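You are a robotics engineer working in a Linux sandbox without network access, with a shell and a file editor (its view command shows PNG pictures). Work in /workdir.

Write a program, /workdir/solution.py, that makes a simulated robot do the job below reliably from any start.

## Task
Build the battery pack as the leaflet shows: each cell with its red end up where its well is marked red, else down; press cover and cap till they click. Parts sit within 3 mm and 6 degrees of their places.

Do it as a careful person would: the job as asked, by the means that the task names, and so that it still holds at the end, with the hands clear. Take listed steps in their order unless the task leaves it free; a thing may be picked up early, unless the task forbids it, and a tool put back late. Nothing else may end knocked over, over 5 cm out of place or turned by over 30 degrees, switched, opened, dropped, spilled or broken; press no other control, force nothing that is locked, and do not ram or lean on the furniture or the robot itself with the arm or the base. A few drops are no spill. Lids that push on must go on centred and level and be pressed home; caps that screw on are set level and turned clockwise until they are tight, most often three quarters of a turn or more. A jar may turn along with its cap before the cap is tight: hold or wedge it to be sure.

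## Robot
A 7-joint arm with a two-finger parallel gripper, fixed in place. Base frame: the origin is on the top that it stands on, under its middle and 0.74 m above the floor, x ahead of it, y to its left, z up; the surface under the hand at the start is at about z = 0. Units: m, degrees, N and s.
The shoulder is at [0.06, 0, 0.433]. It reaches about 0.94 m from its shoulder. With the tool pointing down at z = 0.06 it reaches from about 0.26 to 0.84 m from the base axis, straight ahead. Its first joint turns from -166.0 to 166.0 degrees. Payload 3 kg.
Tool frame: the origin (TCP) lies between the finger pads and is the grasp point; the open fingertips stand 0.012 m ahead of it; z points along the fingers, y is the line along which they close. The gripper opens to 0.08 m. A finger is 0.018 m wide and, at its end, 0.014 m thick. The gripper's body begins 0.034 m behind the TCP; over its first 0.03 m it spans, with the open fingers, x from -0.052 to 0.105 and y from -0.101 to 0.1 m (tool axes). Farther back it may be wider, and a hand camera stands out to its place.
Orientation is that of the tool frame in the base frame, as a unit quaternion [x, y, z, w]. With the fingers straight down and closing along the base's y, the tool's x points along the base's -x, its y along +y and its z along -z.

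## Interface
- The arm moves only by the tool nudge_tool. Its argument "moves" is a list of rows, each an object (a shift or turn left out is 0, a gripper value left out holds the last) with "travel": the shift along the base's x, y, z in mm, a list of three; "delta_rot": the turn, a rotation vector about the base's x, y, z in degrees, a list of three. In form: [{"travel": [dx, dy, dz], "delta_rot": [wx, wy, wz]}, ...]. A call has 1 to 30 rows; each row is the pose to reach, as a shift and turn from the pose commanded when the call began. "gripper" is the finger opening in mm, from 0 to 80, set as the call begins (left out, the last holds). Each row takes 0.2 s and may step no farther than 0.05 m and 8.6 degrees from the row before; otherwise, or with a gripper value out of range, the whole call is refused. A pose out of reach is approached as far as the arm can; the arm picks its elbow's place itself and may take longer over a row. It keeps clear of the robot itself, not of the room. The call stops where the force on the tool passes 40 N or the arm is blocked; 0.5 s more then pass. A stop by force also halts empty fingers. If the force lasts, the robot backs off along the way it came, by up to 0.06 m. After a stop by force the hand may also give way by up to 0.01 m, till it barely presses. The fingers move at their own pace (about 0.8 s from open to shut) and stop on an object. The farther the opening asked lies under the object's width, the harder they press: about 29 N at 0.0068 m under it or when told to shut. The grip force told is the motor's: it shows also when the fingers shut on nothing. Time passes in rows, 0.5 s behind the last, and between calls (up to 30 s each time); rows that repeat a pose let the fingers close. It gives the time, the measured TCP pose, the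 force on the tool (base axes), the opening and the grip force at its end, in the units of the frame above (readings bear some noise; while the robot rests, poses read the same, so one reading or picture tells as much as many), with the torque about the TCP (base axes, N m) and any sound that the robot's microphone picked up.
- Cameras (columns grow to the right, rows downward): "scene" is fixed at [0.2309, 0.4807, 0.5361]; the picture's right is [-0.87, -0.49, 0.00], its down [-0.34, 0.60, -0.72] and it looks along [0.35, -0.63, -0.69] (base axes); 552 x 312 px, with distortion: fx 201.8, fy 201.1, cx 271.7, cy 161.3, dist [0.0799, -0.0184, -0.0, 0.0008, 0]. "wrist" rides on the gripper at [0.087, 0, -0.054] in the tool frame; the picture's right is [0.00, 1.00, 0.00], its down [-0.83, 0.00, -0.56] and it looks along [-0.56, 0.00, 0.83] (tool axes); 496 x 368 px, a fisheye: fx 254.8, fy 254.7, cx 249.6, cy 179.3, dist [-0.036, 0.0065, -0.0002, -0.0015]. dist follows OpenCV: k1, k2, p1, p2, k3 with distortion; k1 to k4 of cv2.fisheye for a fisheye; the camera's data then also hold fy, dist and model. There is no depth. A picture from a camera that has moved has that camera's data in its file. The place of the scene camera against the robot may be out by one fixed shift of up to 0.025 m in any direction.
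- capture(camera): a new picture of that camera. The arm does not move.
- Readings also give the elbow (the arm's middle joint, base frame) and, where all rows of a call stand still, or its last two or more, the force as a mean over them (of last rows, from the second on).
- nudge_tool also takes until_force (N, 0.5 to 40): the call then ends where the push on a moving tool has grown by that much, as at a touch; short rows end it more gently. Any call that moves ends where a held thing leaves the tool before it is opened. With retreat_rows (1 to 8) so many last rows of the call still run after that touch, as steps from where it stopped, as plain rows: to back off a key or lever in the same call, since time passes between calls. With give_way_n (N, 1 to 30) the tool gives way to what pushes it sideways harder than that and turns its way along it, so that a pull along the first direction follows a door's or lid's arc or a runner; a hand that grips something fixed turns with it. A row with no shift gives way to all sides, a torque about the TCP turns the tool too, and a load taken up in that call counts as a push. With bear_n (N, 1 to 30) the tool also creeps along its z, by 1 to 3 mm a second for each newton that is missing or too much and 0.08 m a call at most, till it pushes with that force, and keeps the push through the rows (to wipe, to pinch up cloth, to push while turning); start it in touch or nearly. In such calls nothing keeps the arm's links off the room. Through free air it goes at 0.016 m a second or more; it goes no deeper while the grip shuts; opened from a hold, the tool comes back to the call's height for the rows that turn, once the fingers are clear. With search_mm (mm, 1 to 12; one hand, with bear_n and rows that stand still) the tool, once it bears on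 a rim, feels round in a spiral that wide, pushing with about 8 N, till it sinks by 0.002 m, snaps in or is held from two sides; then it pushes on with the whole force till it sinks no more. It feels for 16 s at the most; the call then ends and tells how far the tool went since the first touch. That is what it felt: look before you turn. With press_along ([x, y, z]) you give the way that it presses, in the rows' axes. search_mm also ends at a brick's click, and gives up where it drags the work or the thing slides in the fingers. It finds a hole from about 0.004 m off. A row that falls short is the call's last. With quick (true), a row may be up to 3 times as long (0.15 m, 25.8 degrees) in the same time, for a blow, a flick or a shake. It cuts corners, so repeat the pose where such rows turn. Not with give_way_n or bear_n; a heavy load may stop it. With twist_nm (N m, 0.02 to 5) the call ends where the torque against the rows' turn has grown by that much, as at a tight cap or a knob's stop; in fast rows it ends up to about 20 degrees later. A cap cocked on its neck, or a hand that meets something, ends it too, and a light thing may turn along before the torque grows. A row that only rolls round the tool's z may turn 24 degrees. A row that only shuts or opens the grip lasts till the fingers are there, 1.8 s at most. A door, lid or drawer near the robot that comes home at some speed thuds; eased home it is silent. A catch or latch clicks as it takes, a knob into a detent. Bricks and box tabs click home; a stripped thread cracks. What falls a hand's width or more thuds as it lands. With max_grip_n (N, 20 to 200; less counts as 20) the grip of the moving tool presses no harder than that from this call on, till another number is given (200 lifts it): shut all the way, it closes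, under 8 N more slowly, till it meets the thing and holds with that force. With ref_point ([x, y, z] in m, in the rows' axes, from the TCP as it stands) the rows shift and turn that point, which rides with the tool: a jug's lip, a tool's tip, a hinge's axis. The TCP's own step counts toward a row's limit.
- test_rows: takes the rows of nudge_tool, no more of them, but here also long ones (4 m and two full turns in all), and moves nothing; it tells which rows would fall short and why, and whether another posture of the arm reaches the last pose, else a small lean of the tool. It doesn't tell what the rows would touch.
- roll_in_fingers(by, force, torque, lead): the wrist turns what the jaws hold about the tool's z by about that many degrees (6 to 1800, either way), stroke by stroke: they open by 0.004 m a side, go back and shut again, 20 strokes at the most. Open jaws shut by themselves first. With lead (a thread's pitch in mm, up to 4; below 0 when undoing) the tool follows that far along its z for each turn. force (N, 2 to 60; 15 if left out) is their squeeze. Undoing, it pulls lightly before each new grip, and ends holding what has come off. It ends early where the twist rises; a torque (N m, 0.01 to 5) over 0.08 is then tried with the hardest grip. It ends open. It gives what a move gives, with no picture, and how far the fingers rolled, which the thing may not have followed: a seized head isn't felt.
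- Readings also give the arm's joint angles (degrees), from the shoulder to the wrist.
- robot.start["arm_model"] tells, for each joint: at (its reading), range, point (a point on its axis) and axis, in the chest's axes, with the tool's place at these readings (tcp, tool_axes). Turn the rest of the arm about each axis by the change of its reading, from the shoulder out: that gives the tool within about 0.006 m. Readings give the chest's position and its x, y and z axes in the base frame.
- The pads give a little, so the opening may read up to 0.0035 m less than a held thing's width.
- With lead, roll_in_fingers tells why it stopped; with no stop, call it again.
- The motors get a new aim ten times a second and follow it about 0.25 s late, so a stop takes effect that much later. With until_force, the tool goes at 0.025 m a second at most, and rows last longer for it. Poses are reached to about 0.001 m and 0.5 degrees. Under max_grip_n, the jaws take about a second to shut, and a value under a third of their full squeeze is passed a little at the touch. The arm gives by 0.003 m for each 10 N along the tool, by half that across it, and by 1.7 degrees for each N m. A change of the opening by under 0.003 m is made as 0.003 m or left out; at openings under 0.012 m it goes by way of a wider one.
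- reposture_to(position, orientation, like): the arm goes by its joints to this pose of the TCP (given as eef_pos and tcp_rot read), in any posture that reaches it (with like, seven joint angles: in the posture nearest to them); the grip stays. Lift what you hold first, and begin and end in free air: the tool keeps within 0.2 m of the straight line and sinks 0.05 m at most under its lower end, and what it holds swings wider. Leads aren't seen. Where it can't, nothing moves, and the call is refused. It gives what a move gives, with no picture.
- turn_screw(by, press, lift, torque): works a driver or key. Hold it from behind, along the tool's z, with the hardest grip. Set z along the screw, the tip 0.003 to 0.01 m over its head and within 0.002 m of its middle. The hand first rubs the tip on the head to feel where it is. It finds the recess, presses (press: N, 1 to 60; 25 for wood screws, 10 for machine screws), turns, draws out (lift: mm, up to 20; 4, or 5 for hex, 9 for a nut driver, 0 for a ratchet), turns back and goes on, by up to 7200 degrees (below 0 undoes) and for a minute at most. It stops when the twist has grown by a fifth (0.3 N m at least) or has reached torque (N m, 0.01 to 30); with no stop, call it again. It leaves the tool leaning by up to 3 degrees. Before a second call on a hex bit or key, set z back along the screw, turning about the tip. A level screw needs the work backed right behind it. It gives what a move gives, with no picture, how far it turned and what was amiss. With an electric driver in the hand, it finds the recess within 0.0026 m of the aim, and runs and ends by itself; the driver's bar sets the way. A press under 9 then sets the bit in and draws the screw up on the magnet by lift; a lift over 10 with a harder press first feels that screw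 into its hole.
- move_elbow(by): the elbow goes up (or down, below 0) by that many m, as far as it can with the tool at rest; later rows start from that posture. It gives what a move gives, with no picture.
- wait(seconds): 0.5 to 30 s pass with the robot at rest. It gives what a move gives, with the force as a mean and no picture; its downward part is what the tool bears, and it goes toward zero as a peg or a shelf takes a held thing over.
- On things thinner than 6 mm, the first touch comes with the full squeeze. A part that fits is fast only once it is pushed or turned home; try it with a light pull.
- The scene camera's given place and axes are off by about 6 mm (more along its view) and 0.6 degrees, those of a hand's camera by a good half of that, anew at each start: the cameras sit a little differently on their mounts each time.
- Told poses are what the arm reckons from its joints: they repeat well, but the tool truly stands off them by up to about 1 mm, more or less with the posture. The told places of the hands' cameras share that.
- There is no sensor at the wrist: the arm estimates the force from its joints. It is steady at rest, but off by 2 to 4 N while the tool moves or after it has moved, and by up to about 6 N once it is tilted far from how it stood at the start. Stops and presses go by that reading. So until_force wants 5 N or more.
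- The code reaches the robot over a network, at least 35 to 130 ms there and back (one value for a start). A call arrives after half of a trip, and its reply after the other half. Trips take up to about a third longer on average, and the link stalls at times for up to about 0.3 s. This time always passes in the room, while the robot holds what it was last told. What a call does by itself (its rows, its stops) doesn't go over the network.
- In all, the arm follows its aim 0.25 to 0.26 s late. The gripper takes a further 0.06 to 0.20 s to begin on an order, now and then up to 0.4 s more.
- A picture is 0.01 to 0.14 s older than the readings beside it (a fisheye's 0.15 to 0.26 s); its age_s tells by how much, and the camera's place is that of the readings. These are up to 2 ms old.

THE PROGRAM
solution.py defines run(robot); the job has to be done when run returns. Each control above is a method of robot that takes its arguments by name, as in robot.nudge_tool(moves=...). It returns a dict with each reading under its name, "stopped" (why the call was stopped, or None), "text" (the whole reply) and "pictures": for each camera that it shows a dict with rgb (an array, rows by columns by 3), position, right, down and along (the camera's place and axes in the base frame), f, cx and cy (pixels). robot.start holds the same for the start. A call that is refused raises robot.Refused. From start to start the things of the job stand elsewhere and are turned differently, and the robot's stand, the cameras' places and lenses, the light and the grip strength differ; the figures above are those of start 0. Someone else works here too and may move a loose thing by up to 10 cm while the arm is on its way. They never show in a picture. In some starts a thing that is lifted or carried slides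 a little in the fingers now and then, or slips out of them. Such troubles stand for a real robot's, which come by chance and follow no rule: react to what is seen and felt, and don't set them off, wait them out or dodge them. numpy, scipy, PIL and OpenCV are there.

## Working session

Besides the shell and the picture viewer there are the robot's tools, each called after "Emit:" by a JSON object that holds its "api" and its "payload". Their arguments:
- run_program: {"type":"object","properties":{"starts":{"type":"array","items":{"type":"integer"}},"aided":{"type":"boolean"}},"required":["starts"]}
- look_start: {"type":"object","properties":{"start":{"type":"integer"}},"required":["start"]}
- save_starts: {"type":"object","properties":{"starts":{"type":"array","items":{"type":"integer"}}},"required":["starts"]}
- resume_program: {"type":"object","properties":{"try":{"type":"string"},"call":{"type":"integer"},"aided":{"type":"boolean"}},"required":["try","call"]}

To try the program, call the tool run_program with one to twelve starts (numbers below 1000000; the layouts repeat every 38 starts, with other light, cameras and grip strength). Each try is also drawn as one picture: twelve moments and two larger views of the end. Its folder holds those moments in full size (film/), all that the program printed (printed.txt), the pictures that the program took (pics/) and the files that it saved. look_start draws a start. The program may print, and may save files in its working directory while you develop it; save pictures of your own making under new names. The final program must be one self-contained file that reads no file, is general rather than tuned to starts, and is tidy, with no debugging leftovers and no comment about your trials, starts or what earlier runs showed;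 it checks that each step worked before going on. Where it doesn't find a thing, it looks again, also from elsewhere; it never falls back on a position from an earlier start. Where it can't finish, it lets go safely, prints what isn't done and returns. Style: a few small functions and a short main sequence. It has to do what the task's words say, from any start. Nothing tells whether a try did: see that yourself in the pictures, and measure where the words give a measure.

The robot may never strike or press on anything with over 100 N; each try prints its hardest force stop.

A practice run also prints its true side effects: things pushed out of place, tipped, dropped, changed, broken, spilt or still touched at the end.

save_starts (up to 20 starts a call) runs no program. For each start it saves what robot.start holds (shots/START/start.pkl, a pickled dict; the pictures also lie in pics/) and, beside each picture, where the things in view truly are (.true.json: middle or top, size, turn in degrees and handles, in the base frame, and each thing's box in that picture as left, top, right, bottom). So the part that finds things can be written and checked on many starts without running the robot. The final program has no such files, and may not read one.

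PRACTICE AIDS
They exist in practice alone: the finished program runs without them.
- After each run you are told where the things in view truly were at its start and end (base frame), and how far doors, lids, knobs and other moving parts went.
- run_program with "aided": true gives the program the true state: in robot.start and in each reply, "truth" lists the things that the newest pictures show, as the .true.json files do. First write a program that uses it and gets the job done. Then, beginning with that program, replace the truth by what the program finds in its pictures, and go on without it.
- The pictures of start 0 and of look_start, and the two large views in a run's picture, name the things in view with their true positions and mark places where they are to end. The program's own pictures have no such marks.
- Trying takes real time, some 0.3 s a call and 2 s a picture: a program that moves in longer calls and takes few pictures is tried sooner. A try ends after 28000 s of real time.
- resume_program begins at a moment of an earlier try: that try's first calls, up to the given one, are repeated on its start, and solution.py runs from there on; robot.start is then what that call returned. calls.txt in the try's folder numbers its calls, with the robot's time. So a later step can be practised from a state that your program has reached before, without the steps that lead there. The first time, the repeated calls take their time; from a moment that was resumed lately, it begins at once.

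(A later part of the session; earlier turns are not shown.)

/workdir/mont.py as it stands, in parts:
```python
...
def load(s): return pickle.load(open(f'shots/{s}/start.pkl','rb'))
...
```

View /workdir/v/m1.png

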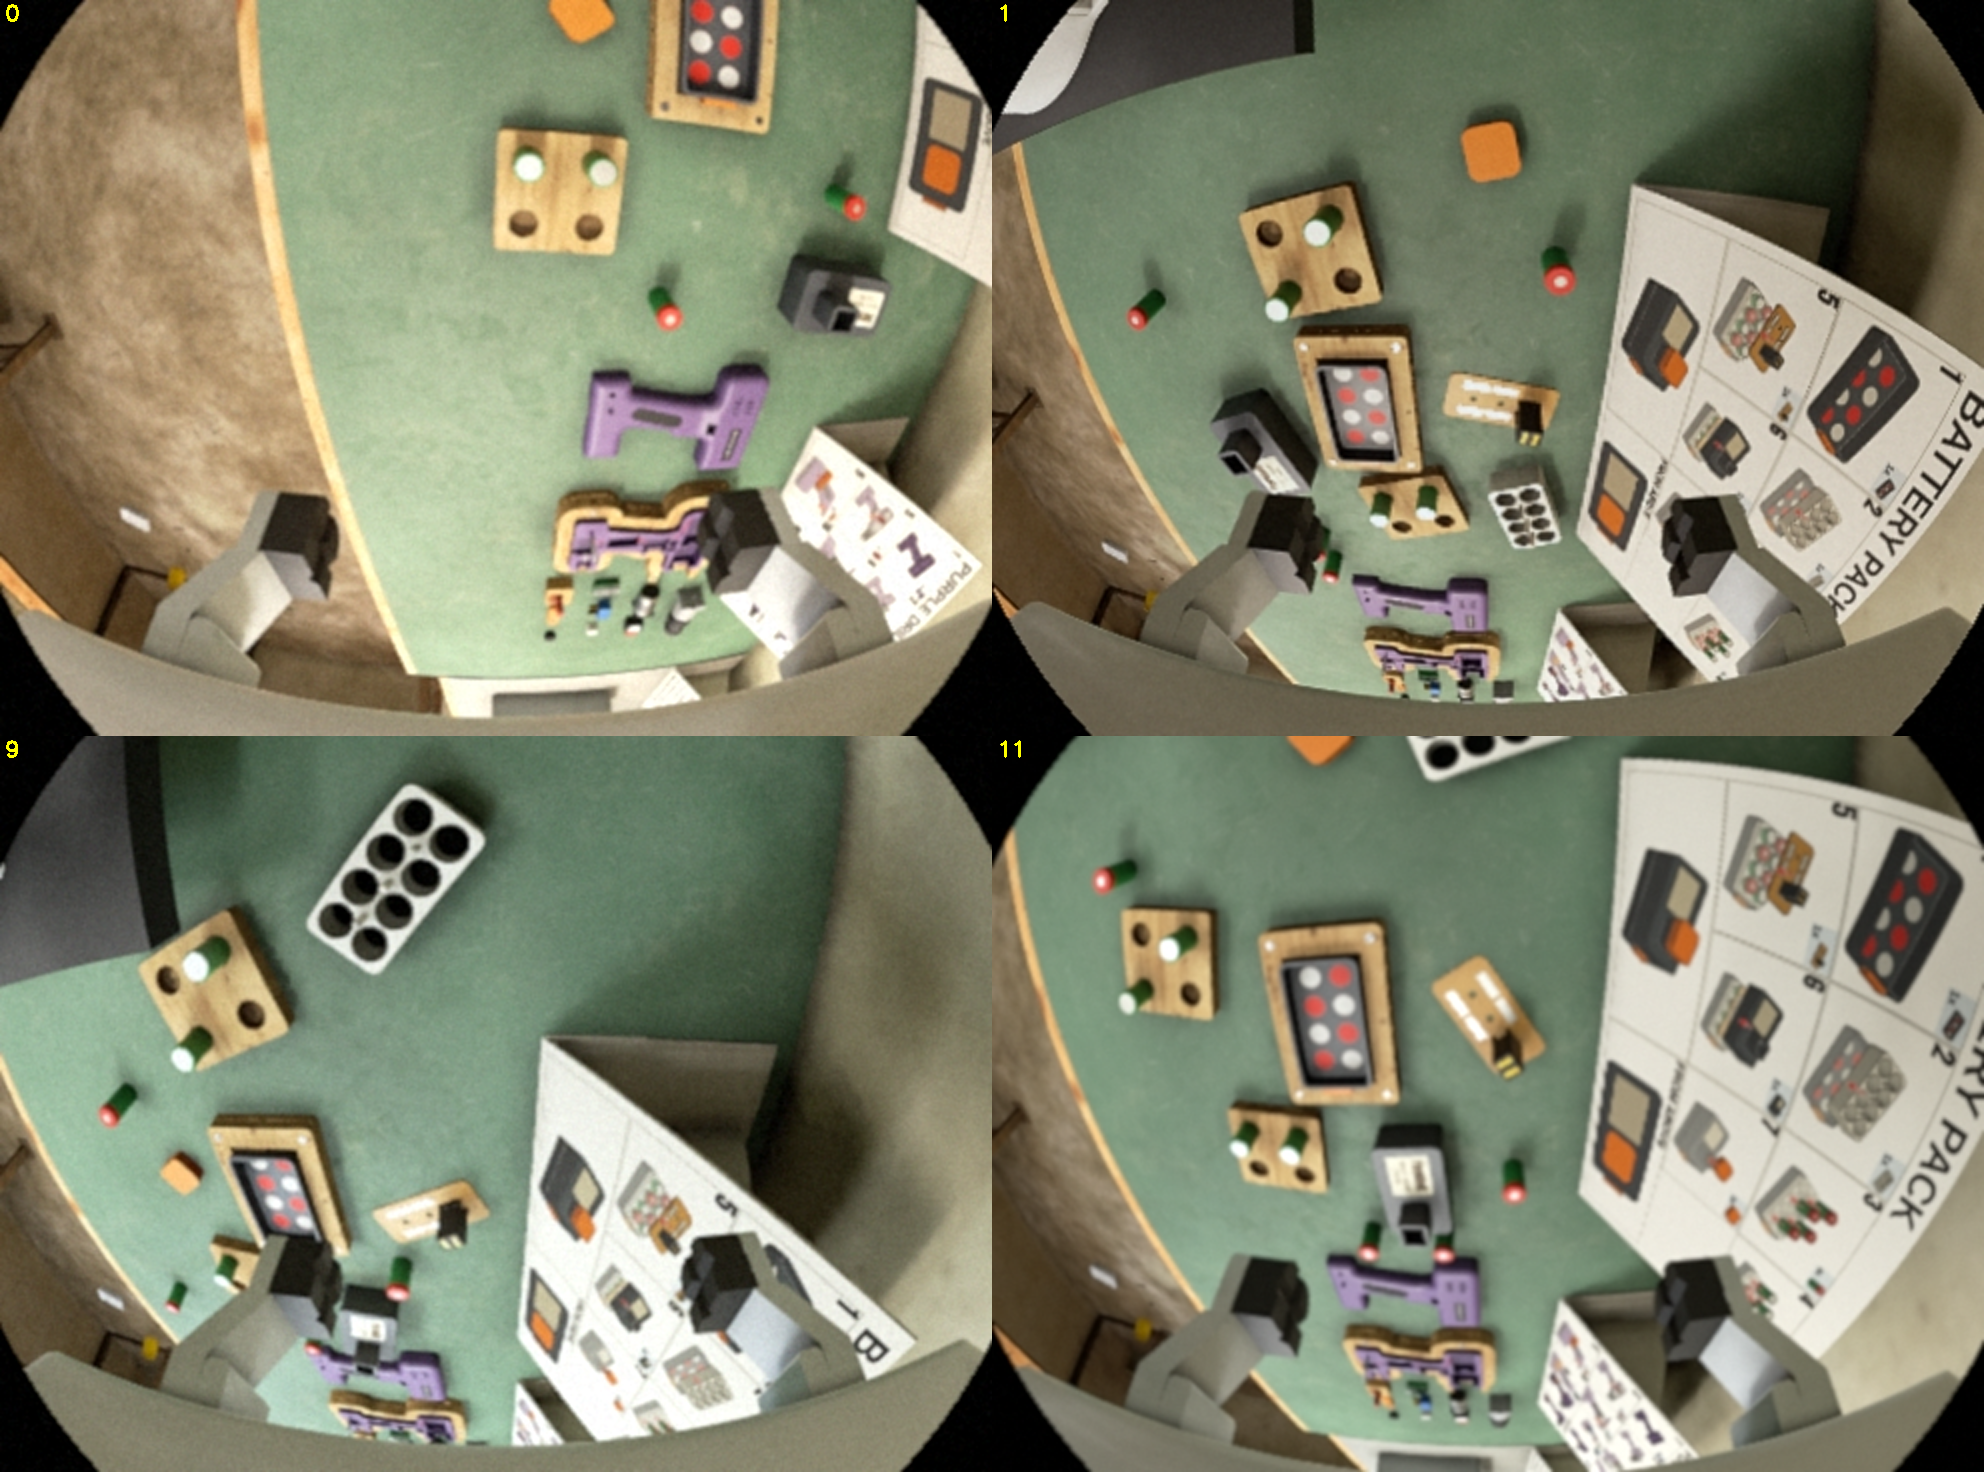

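View /workdir/v/m.png

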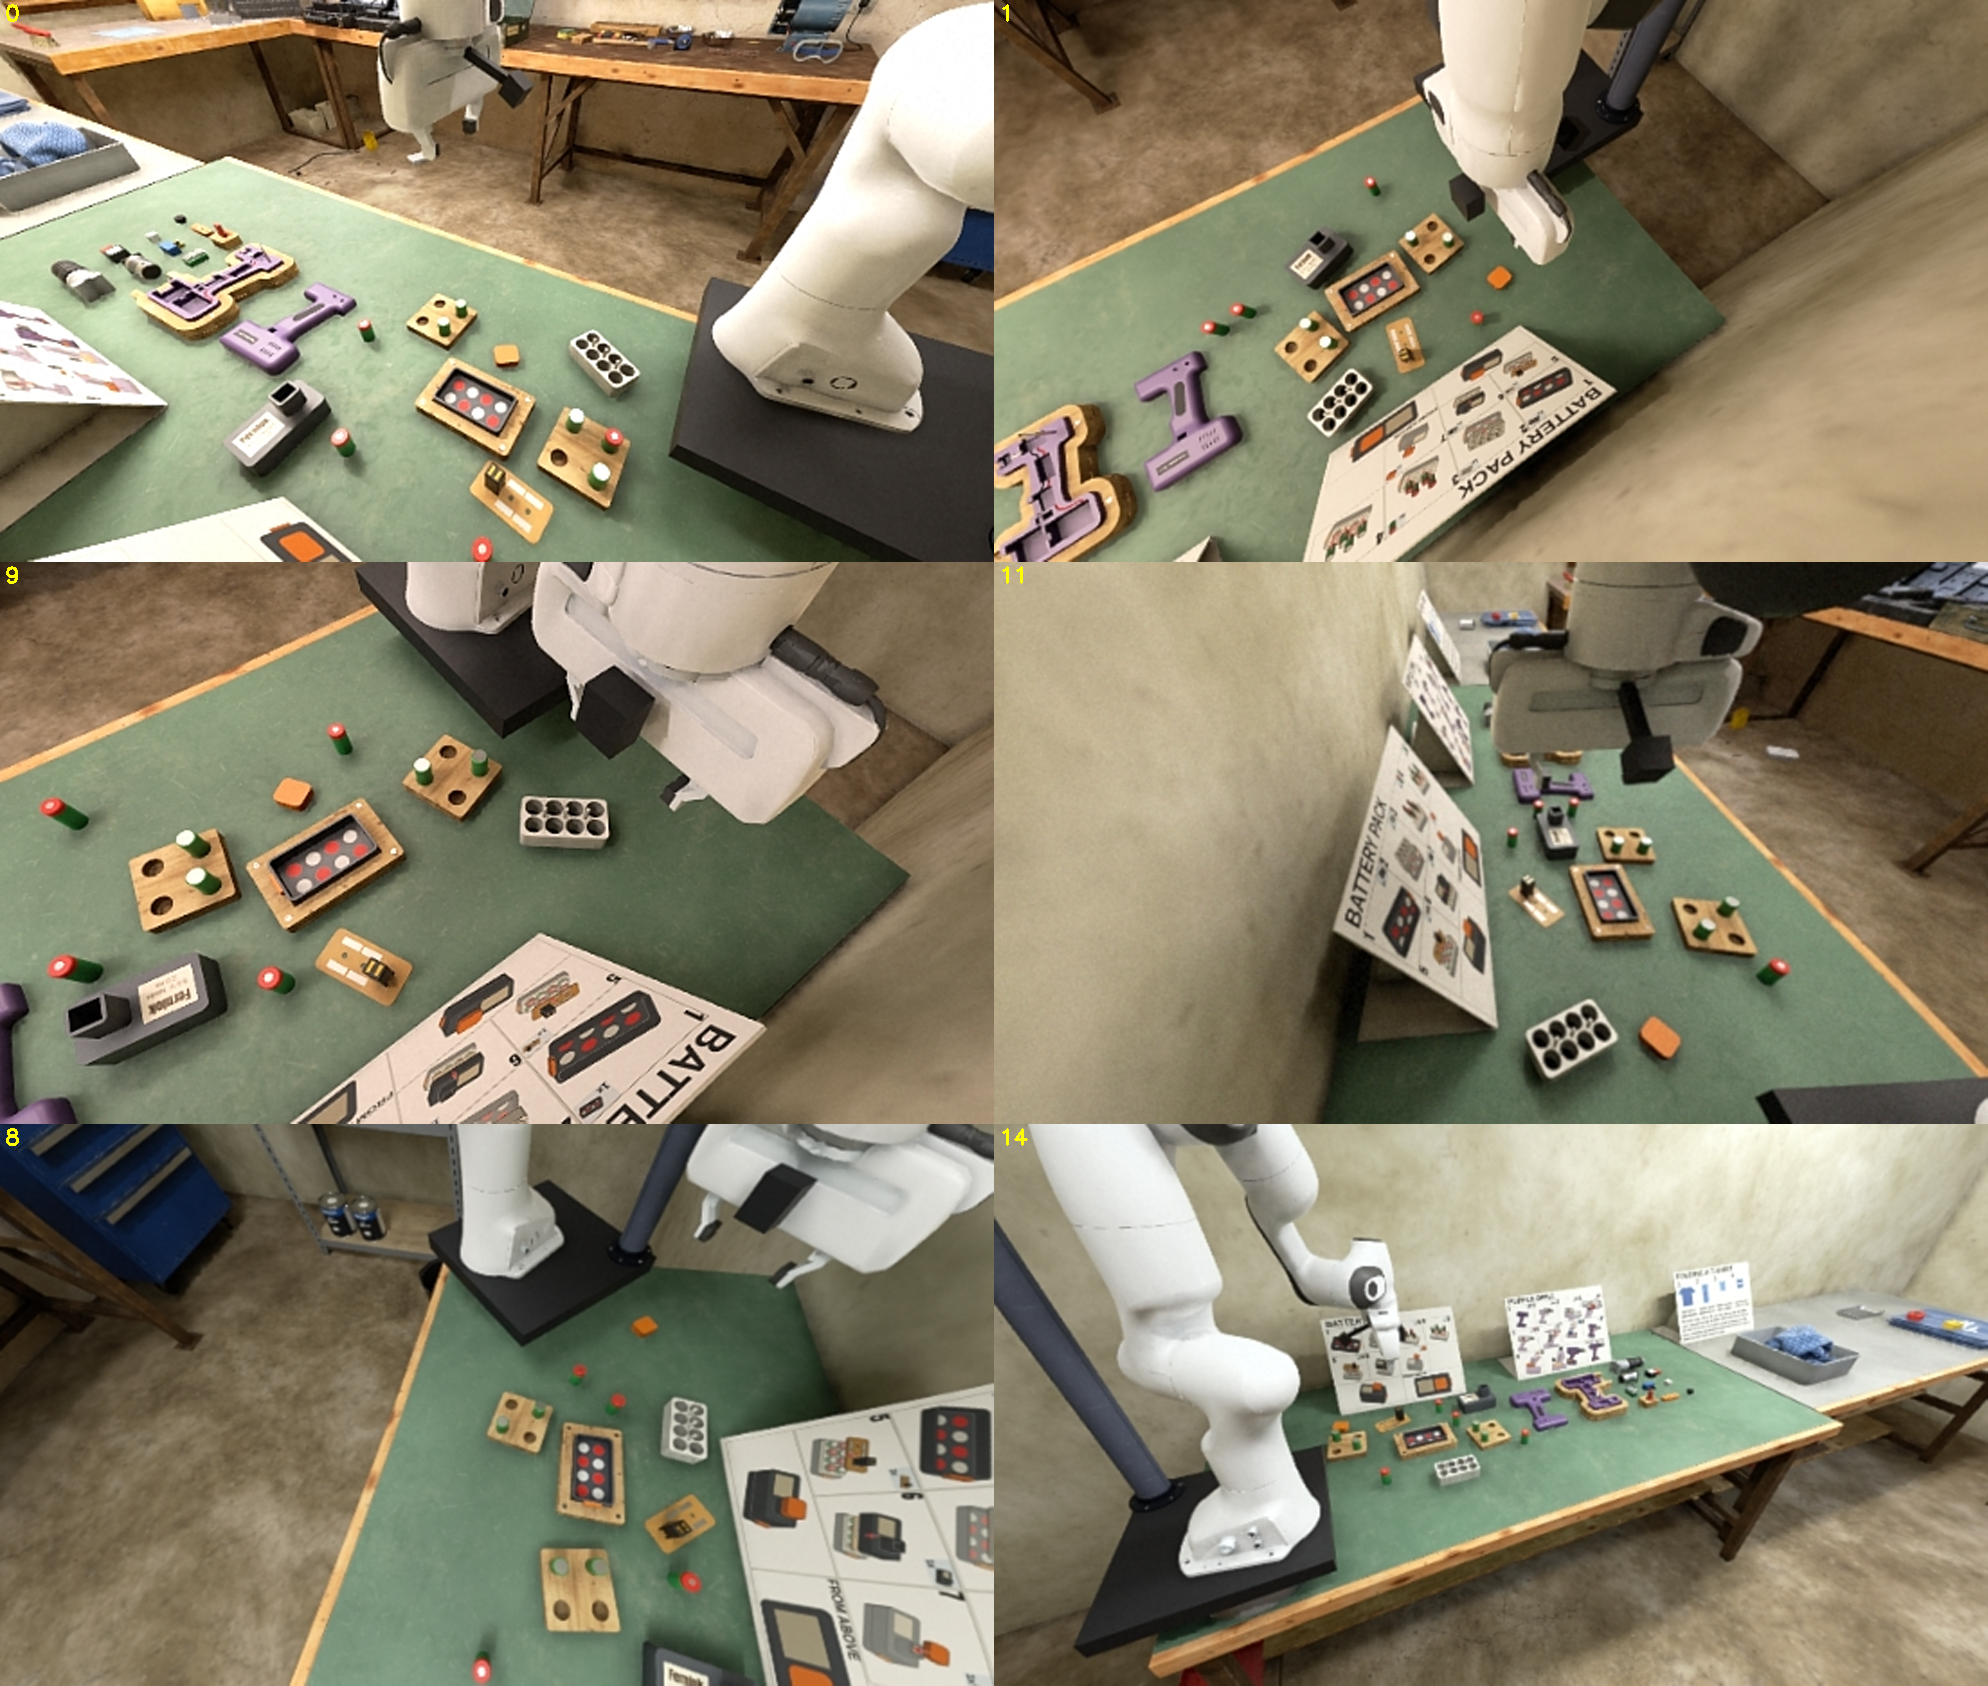

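```bash
cd /workdir; cat > summ.py <<'E'
import json,pickle,sys,numpy as np
def things(s):
    th={}
    for c in ('scene','wrist'):
        for t in json.load(open(f'shots/{s}/pics/000_{c}.true.json'))['things']:
            th[(t['name'],tuple(t['centre']))]=t
    return list(th.values())
if __name__=='__main__':
  names=set()
  for s in range(38):
    th=things(s)
    names|={t['name'] for t in th}
    def f(n):
        return ' '.join('(%.2f,%.2f,%d)'%(t['centre'][0],t['centre'][1],t['yaw']) for t in th if t['name']==n)
    c=[t for t in th if t['name']=='battery cell']
    r=[np.hypot(*t['centre'][:2]) for t in th if 'leaf' not in t['name']]
    print(s,'case',f('battery case'),'lf',f('battery pack leaflet'),'n',len(c),'red',sum(t['tilt']==0 for t in c),'loose',sum(t['centre'][2]<.025 for t in c),'loosewhite',sum(t['centre'][2]<.025 and t['tilt']!=0 for t in c),'r %.2f-%.2f'%(min(r),max(r)), 'cov r',['%.2f'%np.hypot(*t['centre'][:2]) for t in th if 'cover' in t['name']], {t['tilt'] for t in th})
  print(names)
E
python3 summ.py
```

```text
0 case (0.41,0.25,0) lf  n 8 red 4 loose 3 loosewhite 0 r 0.27-0.77 cov r ['0.77'] {0, 180}
1 case (0.46,0.20,0) lf (0.46,0.52,0) n 8 red 4 loose 4 loosewhite 0 r 0.34-0.75 cov r ['0.52'] {0, 180}
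2 case (0.46,0.20,0) lf  n 8 red 4 loose 4 loosewhite 0 r 0.31-0.74 cov r ['0.74'] {0, 180}
3 case (0.20,-0.36,-90) lf  n 8 red 4 loose 4 loosewhite 0 r 0.26-0.70 cov r ['0.70'] {0, 180}
4 case (0.46,0.15,0) lf  n 8 red 4 loose 4 loosewhite 0 r 0.31-0.73 cov r ['0.67'] {0, 180}
5 case  lf  n 8 red 4 loose 4 loosewhite 0 r 0.27-0.68 cov r ['0.68'] {0, 180}
6 case (0.46,0.20,0) lf  n 8 red 4 loose 4 loosewhite 0 r 0.22-0.72 cov r ['0.70'] {0, 180}
7 case (0.31,-0.04,-135) lf  n 8 red 4 loose 4 loosewhite 0 r 0.19-0.64 cov r ['0.37'] {0, 180}
8 case (0.19,0.47,45) lf (0.03,0.77,45) n 8 red 4 loose 4 loosewhite 0 r 0.32-0.80 cov r ['0.80'] {0, 180}
9 case (0.41,0.20,0) lf (0.47,0.52,-1) n 8 red 4 loose 4 loosewhite 0 r 0.27-0.70 cov r ['0.68'] {0, 180}
10 case (0.46,0.25,0) lf  n 8 red 4 loose 4 loosewhite 0 r 0.36-0.81 cov r ['0.53'] {0, 180}
11 case (0.46,0.25,0) lf (0.46,0.57,0) n 8 red 4 loose 4 loosewhite 0 r 0.31-0.80 cov r ['0.71'] {0, 180}
12 case (0.46,0.20,0) lf  n 8 red 4 loose 3 loosewhite 0 r 0.29-0.76 cov r ['0.50'] {0, 180}
13 case (0.36,-0.15,-45) lf (0.57,0.09,-44) n 8 red 4 loose 4 loosewhite 0 r 0.23-0.63 cov r ['0.57'] {0, 180}
14 case (0.41,0.25,0) lf (0.41,0.57,-2) n 8 red 4 loose 4 loosewhite 0 r 0.31-0.73 cov r ['0.73'] {0, 180}
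15 case  lf (0.41,0.57,0) n 8 red 4 loose 3 loosewhite 0 r 0.26-0.76 cov r ['0.76'] {0, 180}
16 case  lf  n 8 red 4 loose 4 loosewhite 0 r 0.32-0.76 cov r ['0.73'] {0, 180}
17 case (0.43,-0.22,-45) lf (0.68,-0.01,-44) n 8 red 4 loose 4 loosewhite 0 r 0.28-0.74 cov r ['0.62'] {0, 180}
18 case (0.41,0.20,0) lf (0.38,0.52,-3) n 8 red 4 loose 4 loosewhite 0 r 0.24-0.73 cov r ['0.38'] {0, 180}
19 case (0.19,0.47,45) lf (-0.07,0.67,43) n 8 red 4 loose 4 loosewhite 0 r 0.33-0.77 cov r ['0.77'] {0, 180}
20 case (0.41,0.25,0) lf (0.49,0.57,2) n 8 red 4 loose 4 loosewhite 0 r 0.26-0.75 cov r ['0.60'] {0, 180}
21 case (0.36,0.25,0) lf (0.38,0.57,-1) n 8 red 4 loose 4 loosewhite 0 r 0.22-0.71 cov r ['0.71'] {0, 180}
22 case (0.46,0.20,0) lf (0.46,0.52,0) n 8 red 4 loose 3 loosewhite 0 r 0.29-0.72 cov r ['0.70'] {0, 180}
23 case (0.41,0.25,0) lf  n 8 red 4 loose 4 loosewhite 0 r 0.28-0.72 cov r ['0.72'] {0, 180}
24 case (0.15,0.50,45) lf (-0.08,0.73,45) n 8 red 4 loose 4 loosewhite 0 r 0.27-0.77 cov r ['0.76'] {0, 180}
25 case (0.41,0.25,0) lf (0.41,0.57,-2) n 8 red 4 loose 4 loosewhite 0 r 0.30-0.73 cov r ['0.73'] {0, 180}
26 case (0.46,0.20,0) lf (0.38,0.52,1) n 8 red 4 loose 3 loosewhite 0 r 0.30-0.75 cov r ['0.51'] {0, 180}
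27 case (0.46,0.20,0) lf (0.49,0.50,-2) n 8 red 4 loose 3 loosewhite 0 r 0.30-0.77 cov r ['0.62'] {0, 180}
28 case (0.41,0.25,0) lf  n 8 red 4 loose 3 loosewhite 0 r 0.27-0.71 cov r ['0.71'] {0, 180}
29 case (0.46,0.20,0) lf  n 8 red 4 loose 3 loosewhite 0 r 0.30-0.69 cov r ['0.69'] {0, 180}
30 case (0.46,0.20,0) lf  n 8 red 4 loose 4 loosewhite 0 r 0.28-0.77 cov r ['0.66'] {0, 180}
31 case  lf (0.48,0.52,0) n 8 red 4 loose 3 loosewhite 0 r 0.34-0.75 cov r ['0.74'] {0, 180}
32 case (0.31,0.25,0) lf (0.24,0.55,-1) n 8 red 4 loose 4 loosewhite 0 r 0.24-0.66 cov r ['0.66'] {0, 180}
33 case (0.46,0.25,0) lf  n 8 red 4 loose 4 loosewhite 0 r 0.29-0.78 cov r ['0.46'] {0, 180}
34 case (0.47,-0.12,-45) lf  n 8 red 4 loose 4 loosewhite 0 r 0.26-0.85 cov r ['0.65'] {0, 180}
35 case (0.41,0.25,0) lf (0.48,0.57,-3) n 8 red 4 loose 3 loosewhite 0 r 0.31-0.68 cov r ['0.65'] {0, 180}
36 case (0.46,0.20,0) lf  n 8 red 4 loose 4 loosewhite 0 r 0.33-0.68 cov r ['0.54'] {0, 180}
37 case  lf  n 8 red 4 loose 3 loosewhite 0 r 0.34-0.78 cov r ['0.78'] {0, 180}
{'battery cover', 'upper drill shell', 'link board', 'cell spacer', 'cell stand', 'battery cell', 'terminal cap', 'battery pack leaflet', 'battery case'}
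```

```bash
cd /workdir; cat > explore_lib.py <<'E'
import numpy as np, cv2, pickle
from scipy.spatial.transform import Rotation as Rot
CAM_P=np.array([0.087,0,-0.054]); 
CAM_R=np.array([[0,1,0],[-0.8264,0,-0.5631],[-0.5631,0,0.8264]]).T  # columns right, down, along in tool axes
def down(yaw):
    return Rot.from_euler('z',yaw,degrees=True).as_matrix()@np.diag([-1.,1,-1])
class Arm:
    def __init__(s,robot):
        s.r=robot; s.last=robot.start; s.n=0; s.log=[]
    @property
    def p(s): return np.array(s.last['eef_pos'])
    @property
    def R(s): return Rot.from_quat(s.last['tcp_rot']).as_matrix()
    def go(s,p,R=None,step=45,**k):
        R=s.R if R is None else R
        d=(np.array(p)-s.p)*1000; w=Rot.from_matrix(R@s.R.T).as_rotvec(degrees=True)
        n=int(max(1,np.ceil(np.linalg.norm(d)/step),np.ceil(np.linalg.norm(w)/8)))
        n=min(n,30)
        rows=[dict(travel=list(map(float,d*(i+1)/n)),delta_rot=list(map(float,w*(i+1)/n))) for i in range(n)]
        s.last=s.r.nudge_tool(moves=rows,**k)
        print('go',np.round(p,4),'->',s.last['eef_pos'],s.last['stopped'],s.last['wrist_force'],s.last['gripper_width'],s.last['joint angles'],list(s.last.get('pictures',{})))
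        return s.last
    def shot(s,tag,cam='wrist'):
        r=s.r.capture(camera=cam)
        s.log.append((tag,r)); pickle.dump(s.log,open('log.pkl','wb'))
        return r
    def cam_pose(s,target,az,el,dist):
        # camera looks at target; az = heading of view; el = angle from straight down
        a=np.radians(az); e=np.radians(el)
        al=np.array([np.cos(a)*np.sin(e),np.sin(a)*np.sin(e),-np.cos(e)])
        right=np.array([-np.sin(a),np.cos(a),0]); dn=np.cross(al,right)
        Rc=np.stack([right,dn,al],1); R=Rc@CAM_R.T
        R=Rot.from_matrix(R).as_matrix()
        return np.array(target)-al*dist-R@CAM_P,R
E
cat explore_lib.py > solution.py; cat >> solution.py <<'E'
def run(robot):
    a=Arm(robot)
    print(robot.start.keys())
    L=np.array([0.46,0.51,0.133])
    a.go([0.40,0.25,0.33],down(45))
    a.go(*a.cam_pose(L,90,58,0.30)); print(a.last['text']); r=a.shot('leaf'); print(r['text'], r.keys())
    up=np.array([0,0.53,0.848])
    for dx in (-0.11,0,0.11):
        for du in (0.05,-0.06):
            a.go(*a.cam_pose(L+[dx,0,0]+up*du,90,50,0.19)); a.shot('leaf')
    a.go([0.46,0.25,0.3],down(45))
    for name,t in (('case',[0.463,0.2,0.02]),('cover',[0.515,0.082,0.05]),('spacer',[0.607,0.361,0.04]),('board',[0.463,0.331,0.01]),('cap',[0.227,0.321,0.01])):
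        for az,el,d in ((0,0,0.16),(0,34,0.19),(70,34,0.19)):
            p,R=a.cam_pose(t,az,el,d)
            p[2]=max(p[2],0.11)
            a.go(p,R); a.shot(name)
E
```

```text
(no output)
```

Emit:
{"api": "run_program", "payload": {"starts": [1], "aided": true}}

```text
start 1: the program ran to its end; ended at 49 s after 46 calls; force stops 0; side effects: none; picture: runs/004_start1/film.png
truly, at the start (base frame, m): cell spacer middle [0.607, 0.361, 0.026], turned -163.0 degrees; battery cell middle [0.343, -0.006, 0.022], turned 38.0 degrees; battery cell middle [0.274, 0.198, 0.027], turned -171.0 degrees; battery cell middle [0.317, 0.372, 0.022], turned -133.0 degrees; battery cell middle [0.336, 0.154, 0.027], turned -171.0 degrees; battery cell middle [0.591, 0.203, 0.027], turned -164.0 degrees; battery cell middle [0.741, 0.108, 0.022], turned 110.0 degrees; battery cell middle [0.577, 0.254, 0.027], turned -164.0 degrees; battery cell middle [0.685, 0.104, 0.022], turned 133.0 degrees; link board middle [0.463, 0.331, 0.023], turned 78.0 degrees; battery cover middle [0.515, 0.082, 0.036], turned -161.0 degrees; terminal cap middle [0.227, 0.321, 0.008], turned 12.0 degrees; cell stand middle [0.305, 0.176, 0.009], turned 9.0 degrees; battery pack leaflet middle [0.46, 0.524, 0.133], turned 0.0 degrees; battery case middle [0.463, 0.2, 0.021], turned 0.0 degrees
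truly, at the end (base frame, m): cell spacer middle [0.607, 0.361, 0.026], turned -163.0 degrees; battery cell middle [0.343, -0.006, 0.022], turned 38.0 degrees; battery cell middle [0.274, 0.198, 0.027], turned -171.0 degrees; battery cell middle [0.317, 0.372, 0.022], turned -133.0 degrees; battery cell middle [0.336, 0.154, 0.027], turned -171.0 degrees; battery cell middle [0.591, 0.203, 0.027], turned -164.0 degrees; battery cell middle [0.741, 0.108, 0.022], turned 110.0 degrees; battery cell middle [0.577, 0.254, 0.027], turned -164.0 degrees; battery cell middle [0.685, 0.104, 0.022], turned 133.0 degrees; link board middle [0.463, 0.331, 0.023], turned 78.0 degrees; battery cover middle [0.515, 0.082, 0.036], turned -161.0 degrees; terminal cap middle [0.227, 0.321, 0.008], turned 12.0 degrees; cell stand middle [0.305, 0.176, 0.009], turned 9.0 degrees; battery case middle [0.463, 0.2, 0.021], turned 0.0 degrees; battery pack leaflet middle [0.46, 0.524, 0.133], turned 0.0 degrees; cell stand middle [0.61, 0.236, 0.009], turned 16.0 degrees
6.4, 32.3, 33.1, -65.0] []
go [0.46   0.431  0.1759] -> [0.4605, 0.4312, 0.1766] None [-1.7, 0.8, -1.5] 0.08 [60.6, 29.2, -12.0, 123.2, 45.7, 21.7, -81.2] []
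go [0.57   0.4893 0.2691] -> [0.5693, 0.4897, 0.2685] None [-0.5, 0.1, -1.9] 0.08 [59.0, 35.4, -19.5, 97.1, 33.9, 43.1, -69.8] []
go [0.57   0.431  0.1759] -> [0.5702, 0.4307, 0.1761] None [0.4, 0.7, -0.5] 0.08 [53.6, 39.4, -15.2, 104.8, 42.1, 32.7, -82.4] []
go [0.46 0.25 0.3 ] -> [0.4597, 0.2499, 0.2992] None [-0.1, -0.2, -0.7] 0.08 [75.9, -1.6, -44.0, 141.7, -1.8, 39.4, -11.6] []
go [0.5045 0.2    0.11  ] -> [0.5047, 0.2006, 0.1101] None [-1.4, -0.9, -1.4] 0.08 [53.9, 47.2, -35.1, 109.5, 38.7, 71.6, -5.8] []
go [0.4435 0.2    0.1231] -> [0.4435, 0.1994, 0.1238] None [0.0, 0.7, -0.8] 0.08 [72.5, 29.6, -35.3, 143.1, 55.0, 20.7, -12.1] []
go [0.4563 0.1817 0.1231] -> [0.4565, 0.1819, 0.1231] None [0.2, 1.0, -1.9] 0.08 [55.7, 25.9, -23.4, 144.4, 39.7, 15.3, -75.0] []
go [0.5565 0.082  0.1164] -> [0.5561, 0.0823, 0.1165] None [-0.6, -1.9, -2.2] 0.08 [45.3, 51.8, -40.8, 104.6, 35.8, 75.3, -15.4] []
go [0.4955 0.082  0.1531] -> [0.4957, 0.0821, 0.1526] None [0.6, 0.6, -0.3] 0.08 [64.4, 28.0, -45.4, 143.0, 51.6, 25.6, -26.0] []
go [0.5083 0.0637 0.1531] -> [0.5087, 0.0639, 0.1535] None [-0.1, -0.2, -0.8] 0.08 [49.0, 23.9, -34.4, 142.9, 38.0, 21.4, -89.5] []
go [0.6485 0.361  0.11  ] -> [0.6456, 0.3552, 0.1106] None [-1.0, -1.7, -1.9] 0.08 [33.9, 85.9, -27.7, 25.7, 40.7, 103.3, 19.9] []
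go [0.5875 0.361  0.1431] -> [0.5878, 0.3604, 0.1428] None [0.6, -0.2, -1.1] 0.08 [75.5, 53.8, -45.4, 102.1, 51.8, 47.4, 4.1] []
go [0.6003 0.3427 0.1431] -> [0.6002, 0.343, 0.1437] None [0.2, 0.3, -0.1] 0.08 [65.5, 48.3, -35.5, 102.8, 39.4, 42.4, -61.7] []
go [0.5045 0.331  0.11  ] -> [0.504, 0.3318, 0.1103] None [-2.3, -0.8, -0.8] 0.08 [63.9, 55.8, -38.4, 95.3, 48.1, 79.8, 3.5] []
go [0.4435 0.331  0.1131] -> [0.4436, 0.3305, 0.1128] None [0.6, -0.6, -1.2] 0.08 [90.0, 43.0, -42.8, 128.3, 60.8, 32.2, -0.5] []
go [0.4563 0.3127 0.1131] -> [0.4566, 0.3129, 0.113] None [-0.8, 0.4, -2.6] 0.08 [78.7, 37.9, -34.2, 129.7, 49.3, 26.4, -66.1] []
go [0.2685 0.321  0.11  ] -> [0.2686, 0.3209, 0.1096] None [-1.3, -1.9, -1.3] 0.08 [90.0, 34.4, -38.2, 136.5, 58.1, 59.4, 2.9] []
go [0.2075 0.321  0.1131] -> [0.2077, 0.3213, 0.1136] None [0.3, -0.7, -1.0] 0.08 [115.7, 26.8, -34.7, 153.0, 74.0, 15.8, 10.4] []
go [0.2203 0.3027 0.1131] -> [0.2202, 0.3023, 0.1128] None [-1.3, -0.1, -1.2] 0.08 [103.7, 23.7, -26.2, 155.1, 70.4, 11.0, -60.9] []
```

```bash
cd /workdir; ls runs/004_start1 runs/004_start1/pics | head -30; head -c 3000 runs/004_start1/printed.txt; cat > m2.py <<'E'
import sys,cv2,numpy as np
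def mont(ims,nc,sc=1,out='v/m.png',labels=None):
    o=[]
    for i,im in enumerate(ims):
        im=cv2.resize(im,None,fx=sc,fy=sc,interpolation=cv2.INTER_CUBIC) if sc!=1 else im.copy()
        if labels: cv2.putText(im,str(labels[i]),(5,18),0,0.55,(0,255,255),2)
        o.append(im)
    H=max(i.shape[0] for i in o);W=max(i.shape[1] for i in o)
    o=[cv2.copyMakeBorder(i,0,H-i.shape[0],0,W-i.shape[1],0) for i in o]
    while len(o)%nc: o.append(o[0]*0)
    cv2.imwrite(out,np.vstack([np.hstack(o[i:i+nc]) for i in range(0,len(o),nc)]))
if __name__=='__main__':
    fs=sys.argv[3:]
    mont([cv2.imread(f) for f in fs],int(sys.argv[2]),float(sys.argv[1]),labels=[f.split('/')[-1] for f in fs])
E
python3 - <<'E'
import pickle,cv2
from m2 import mont
L=pickle.load(open('runs/004_start1/log.pkl','rb'))
ims=[r['pictures']['wrist']['rgb'][::-1,::-1,::-1].copy() for t,r in L if t=='leaf']
mont([ims[1],ims[3],ims[5],ims[2],ims[4],ims[6]][::1],3,1.35)
mont([ims[0]],1,2.5,'v/m1.png')
E
```

```text
runs/004_start1:
calls.txt
film
film.png
log.pkl
pics
printed.txt
solution.py

runs/004_start1/pics:
000_scene.json
000_scene.png
000_wrist.json
000_wrist.png
003_wrist.json
003_wrist.png
006_wrist.json
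006_wrist.png
008_wrist.json
008_wrist.png
010_wrist.json
010_wrist.png
012_wrist.json
012_wrist.png
015_wrist.json
015_wrist.png
017_wrist.json
017_wrist.png
021_wrist.json
021_wrist.png
dict_keys(['stopped', 'text', 'time', 'eef_pos', 'tcp_rot', 'wrist_force', 'wrist_torque', 'gripper_width', 'finger_force', 'joint angles', 'elbow', 'chest position', 'chest axes', 'truth', 'pictures', 'arm_model'])
go [0.4  0.25 0.33] -> [0.4004, 0.2497, 0.3292] None [0.0, -0.9, -1.4] 0.08 [53.0, -13.1, -17.0, 149.2, -5.4, 43.8, -5.1] []
go [0.46   0.357  0.2776] -> [0.4594, 0.3573, 0.2779] None [0.3, 0.0, -2.1] 0.08 [58.8, 8.6, -17.7, 136.7, 49.0, 26.9, -90.9] []
time: 3.8
eef_pos: [0.4594, 0.3573, 0.2779]
tcp_rot: [-0.69, 0.693, 0.145, 0.148]
wrist_force: [0.3, 0.0, -2.1]
wrist_torque: [0.02, -0.02, -0.05]
gripper_width: 0.08
finger_force: 0.1
joint angles: [58.8, 8.6, -17.7, 136.7, 49.0, 26.9, -90.9]
elbow: [0.146, 0.094, 0.7341]
joints allow a turn about the tool's z of: [210.0, -120.0]
chest position: [-0.0001, 0.0002, 0.4328]
chest axes: [[1.0, 0.0, 0.0], [0.0, 1.0, 0.0], [0.0, 0.0, 1.0]]
taken dict_keys(['stopped', 'text', 'taken', 'truth', 'pictures'])
go [0.35   0.4893 0.2691] -> [0.3497, 0.4897, 0.2692] None [0.7, -0.1, -1.4] 0.08 [78.1, 14.2, -18.2, 131.3, 29.6, 24.1, -54.8] []
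go [0.35   0.431  0.1759] -> [0.3504, 0.4302, 0.1765] None [0.2, 0.5, -0.9] 0.08 [67.1, 21.7, -6.9, 136.5, 54.0, 13.1, -80.8] []
go [0.46   0.4893 0.2691] -> [0.46, 0.4893, 0.2684] None [0.6, 0.6, -1.1] 0.08 [67.5, 23.5, -18.2, 116.4, 32.3, 33.1, -65.0] []
go [0.46   0.431  0.1759] -> [0.4605, 0.4312, 0.1766] None [-1.7, 0.8, -1.5] 0.08 [60.6, 29.2, -12.0, 123.2, 45.7, 21.7, -81.2] []
go [0.57   0.4893 0.2691] -> [0.5693, 0.4897, 0.2685] None [-0.5, 0.1, -1.9] 0.08 [59.0, 35.4, -19.5, 97.1, 33.9, 43.1, -69.8] []
go [0.57   0.431  0.1759] -> [0.5702, 0.4307, 0.1761] None [0.4, 0.7, -0.5] 0.08 [53.6, 39.4, -15.2, 104.8, 42.1, 32.7, -82.4] []
go [0.46 0.25 0.3 ] -> [0.4597, 0.2499, 0.2992] None [-0.1, -0.2, -0.7] 0.08 [75.9, -1.6, -44.0, 141.7, -1.8, 39.4, -11.6] []
go [0.5045 0.2    0.11  ] -> [0.5047, 0.2006, 0.1101] None [-1.4, -0.9, -1.4] 0.08 [53.9, 47.2, -35.1, 109.5, 38.7, 71.6, -5.8] []
go [0.4435 0.2    0.1231] -> [0.4435, 0.1994, 0.1238] None [0.0, 0.7, -0.8] 0.08 [72.5, 29.6, -35.3, 143.1, 55.0, 20.7, -12.1] []
go [0.4563 0.1817 0.1231] -> [0.4565, 0.1819, 0.1231] None [0.2, 1.0, -1.9] 0.08 [55.7, 25.9, -23.4, 144.4, 39.7, 15.3, -75.0] []
go [0.5565 0.082  0.1164] -> [0.5561, 0.0823, 0.1165] None [-0.6, -1.9, -2.2] 0.08 [45.3, 51.8, -40.8, 104.6, 35.8, 75.3, -15.4] []
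go [0.4955 0.082  0.1531] -> [0.4957, 0.0821, 0.1526] None [0.6, 0.6, -0.3] 0.08 [64.4, 28.0, -45.4, 143.0, 51.6, 25.6, -26.0] []
go [0.5083 0.0637 0.1531] -> [0.5087, 0.0639, 0.1535] None [-0.1, -0.2, -0.8] 0.08 [49.0, 23.9, -34.4, 142.9, 38.0, 21.4, -89.5] []
go [0.6485 0.361  0.11  ] -> [0.6456, 0.3552, 0.1106] None [-1.0, -1.7, -1.9] 0.08 [33.9, 85.9, -27.7, 25.7, 40.7, 103.3, 19.9] []
go [0.5875 0.361  0.1431] -> [0.5878, 0.3604, 0.1428] None [0.6, -0.2, -1.1] 0.08 [75.5, 53.8, -45.4, 102.1, 51.8, 47.4, 4.1] []
go [0.6003 0.3427 0.1431] -> [0.6002, 0.343, 0.1437] None [0.2, 0.3, -0.1]
```

View /workdir/v/m.png

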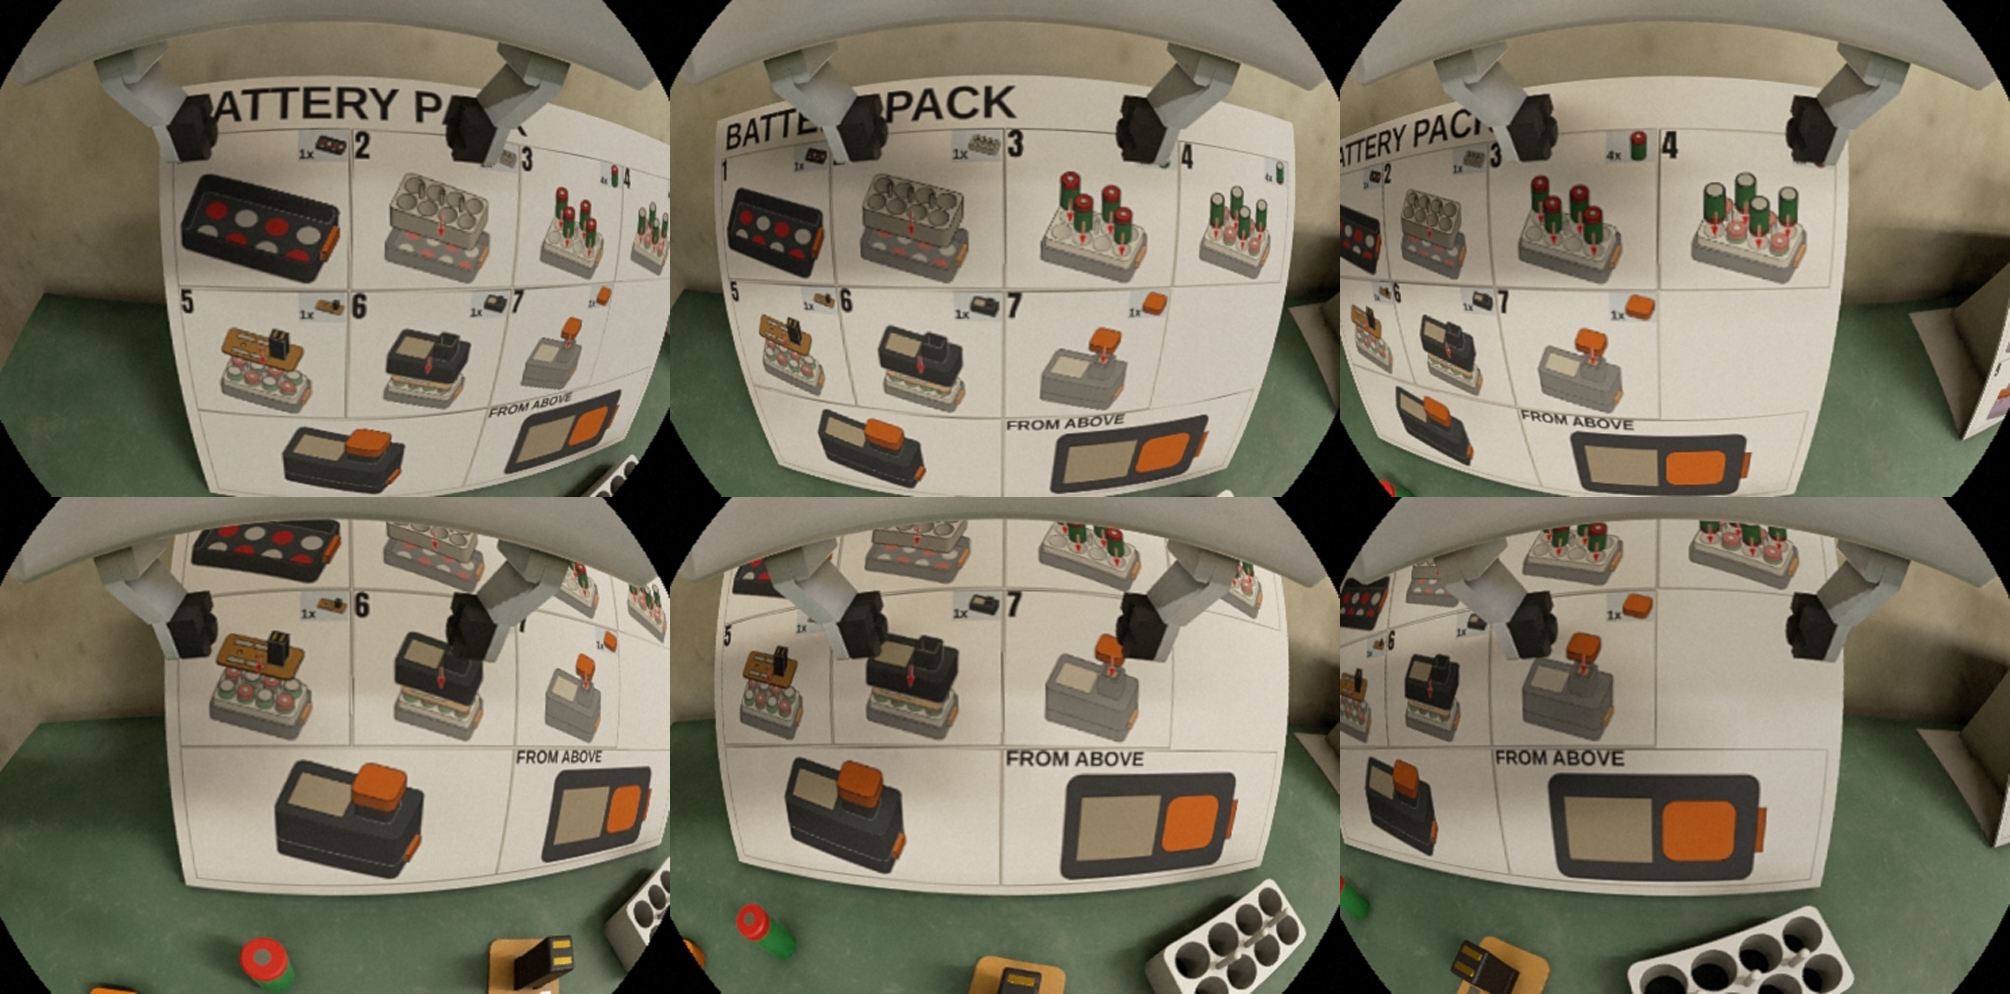

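```bash
cd /workdir; python3 - <<'E'
import pickle,cv2
from m2 import mont
L=pickle.load(open('runs/004_start1/log.pkl','rb'))
ims=[r['pictures']['wrist']['rgb'][40:300,110:390,::-1].copy() for t,r in L if t!='leaf']
mont(ims[:9],3,2.2)
mont(ims[9:],3,2.2,'v/m1.png')
E
```

```text
(no output)
```

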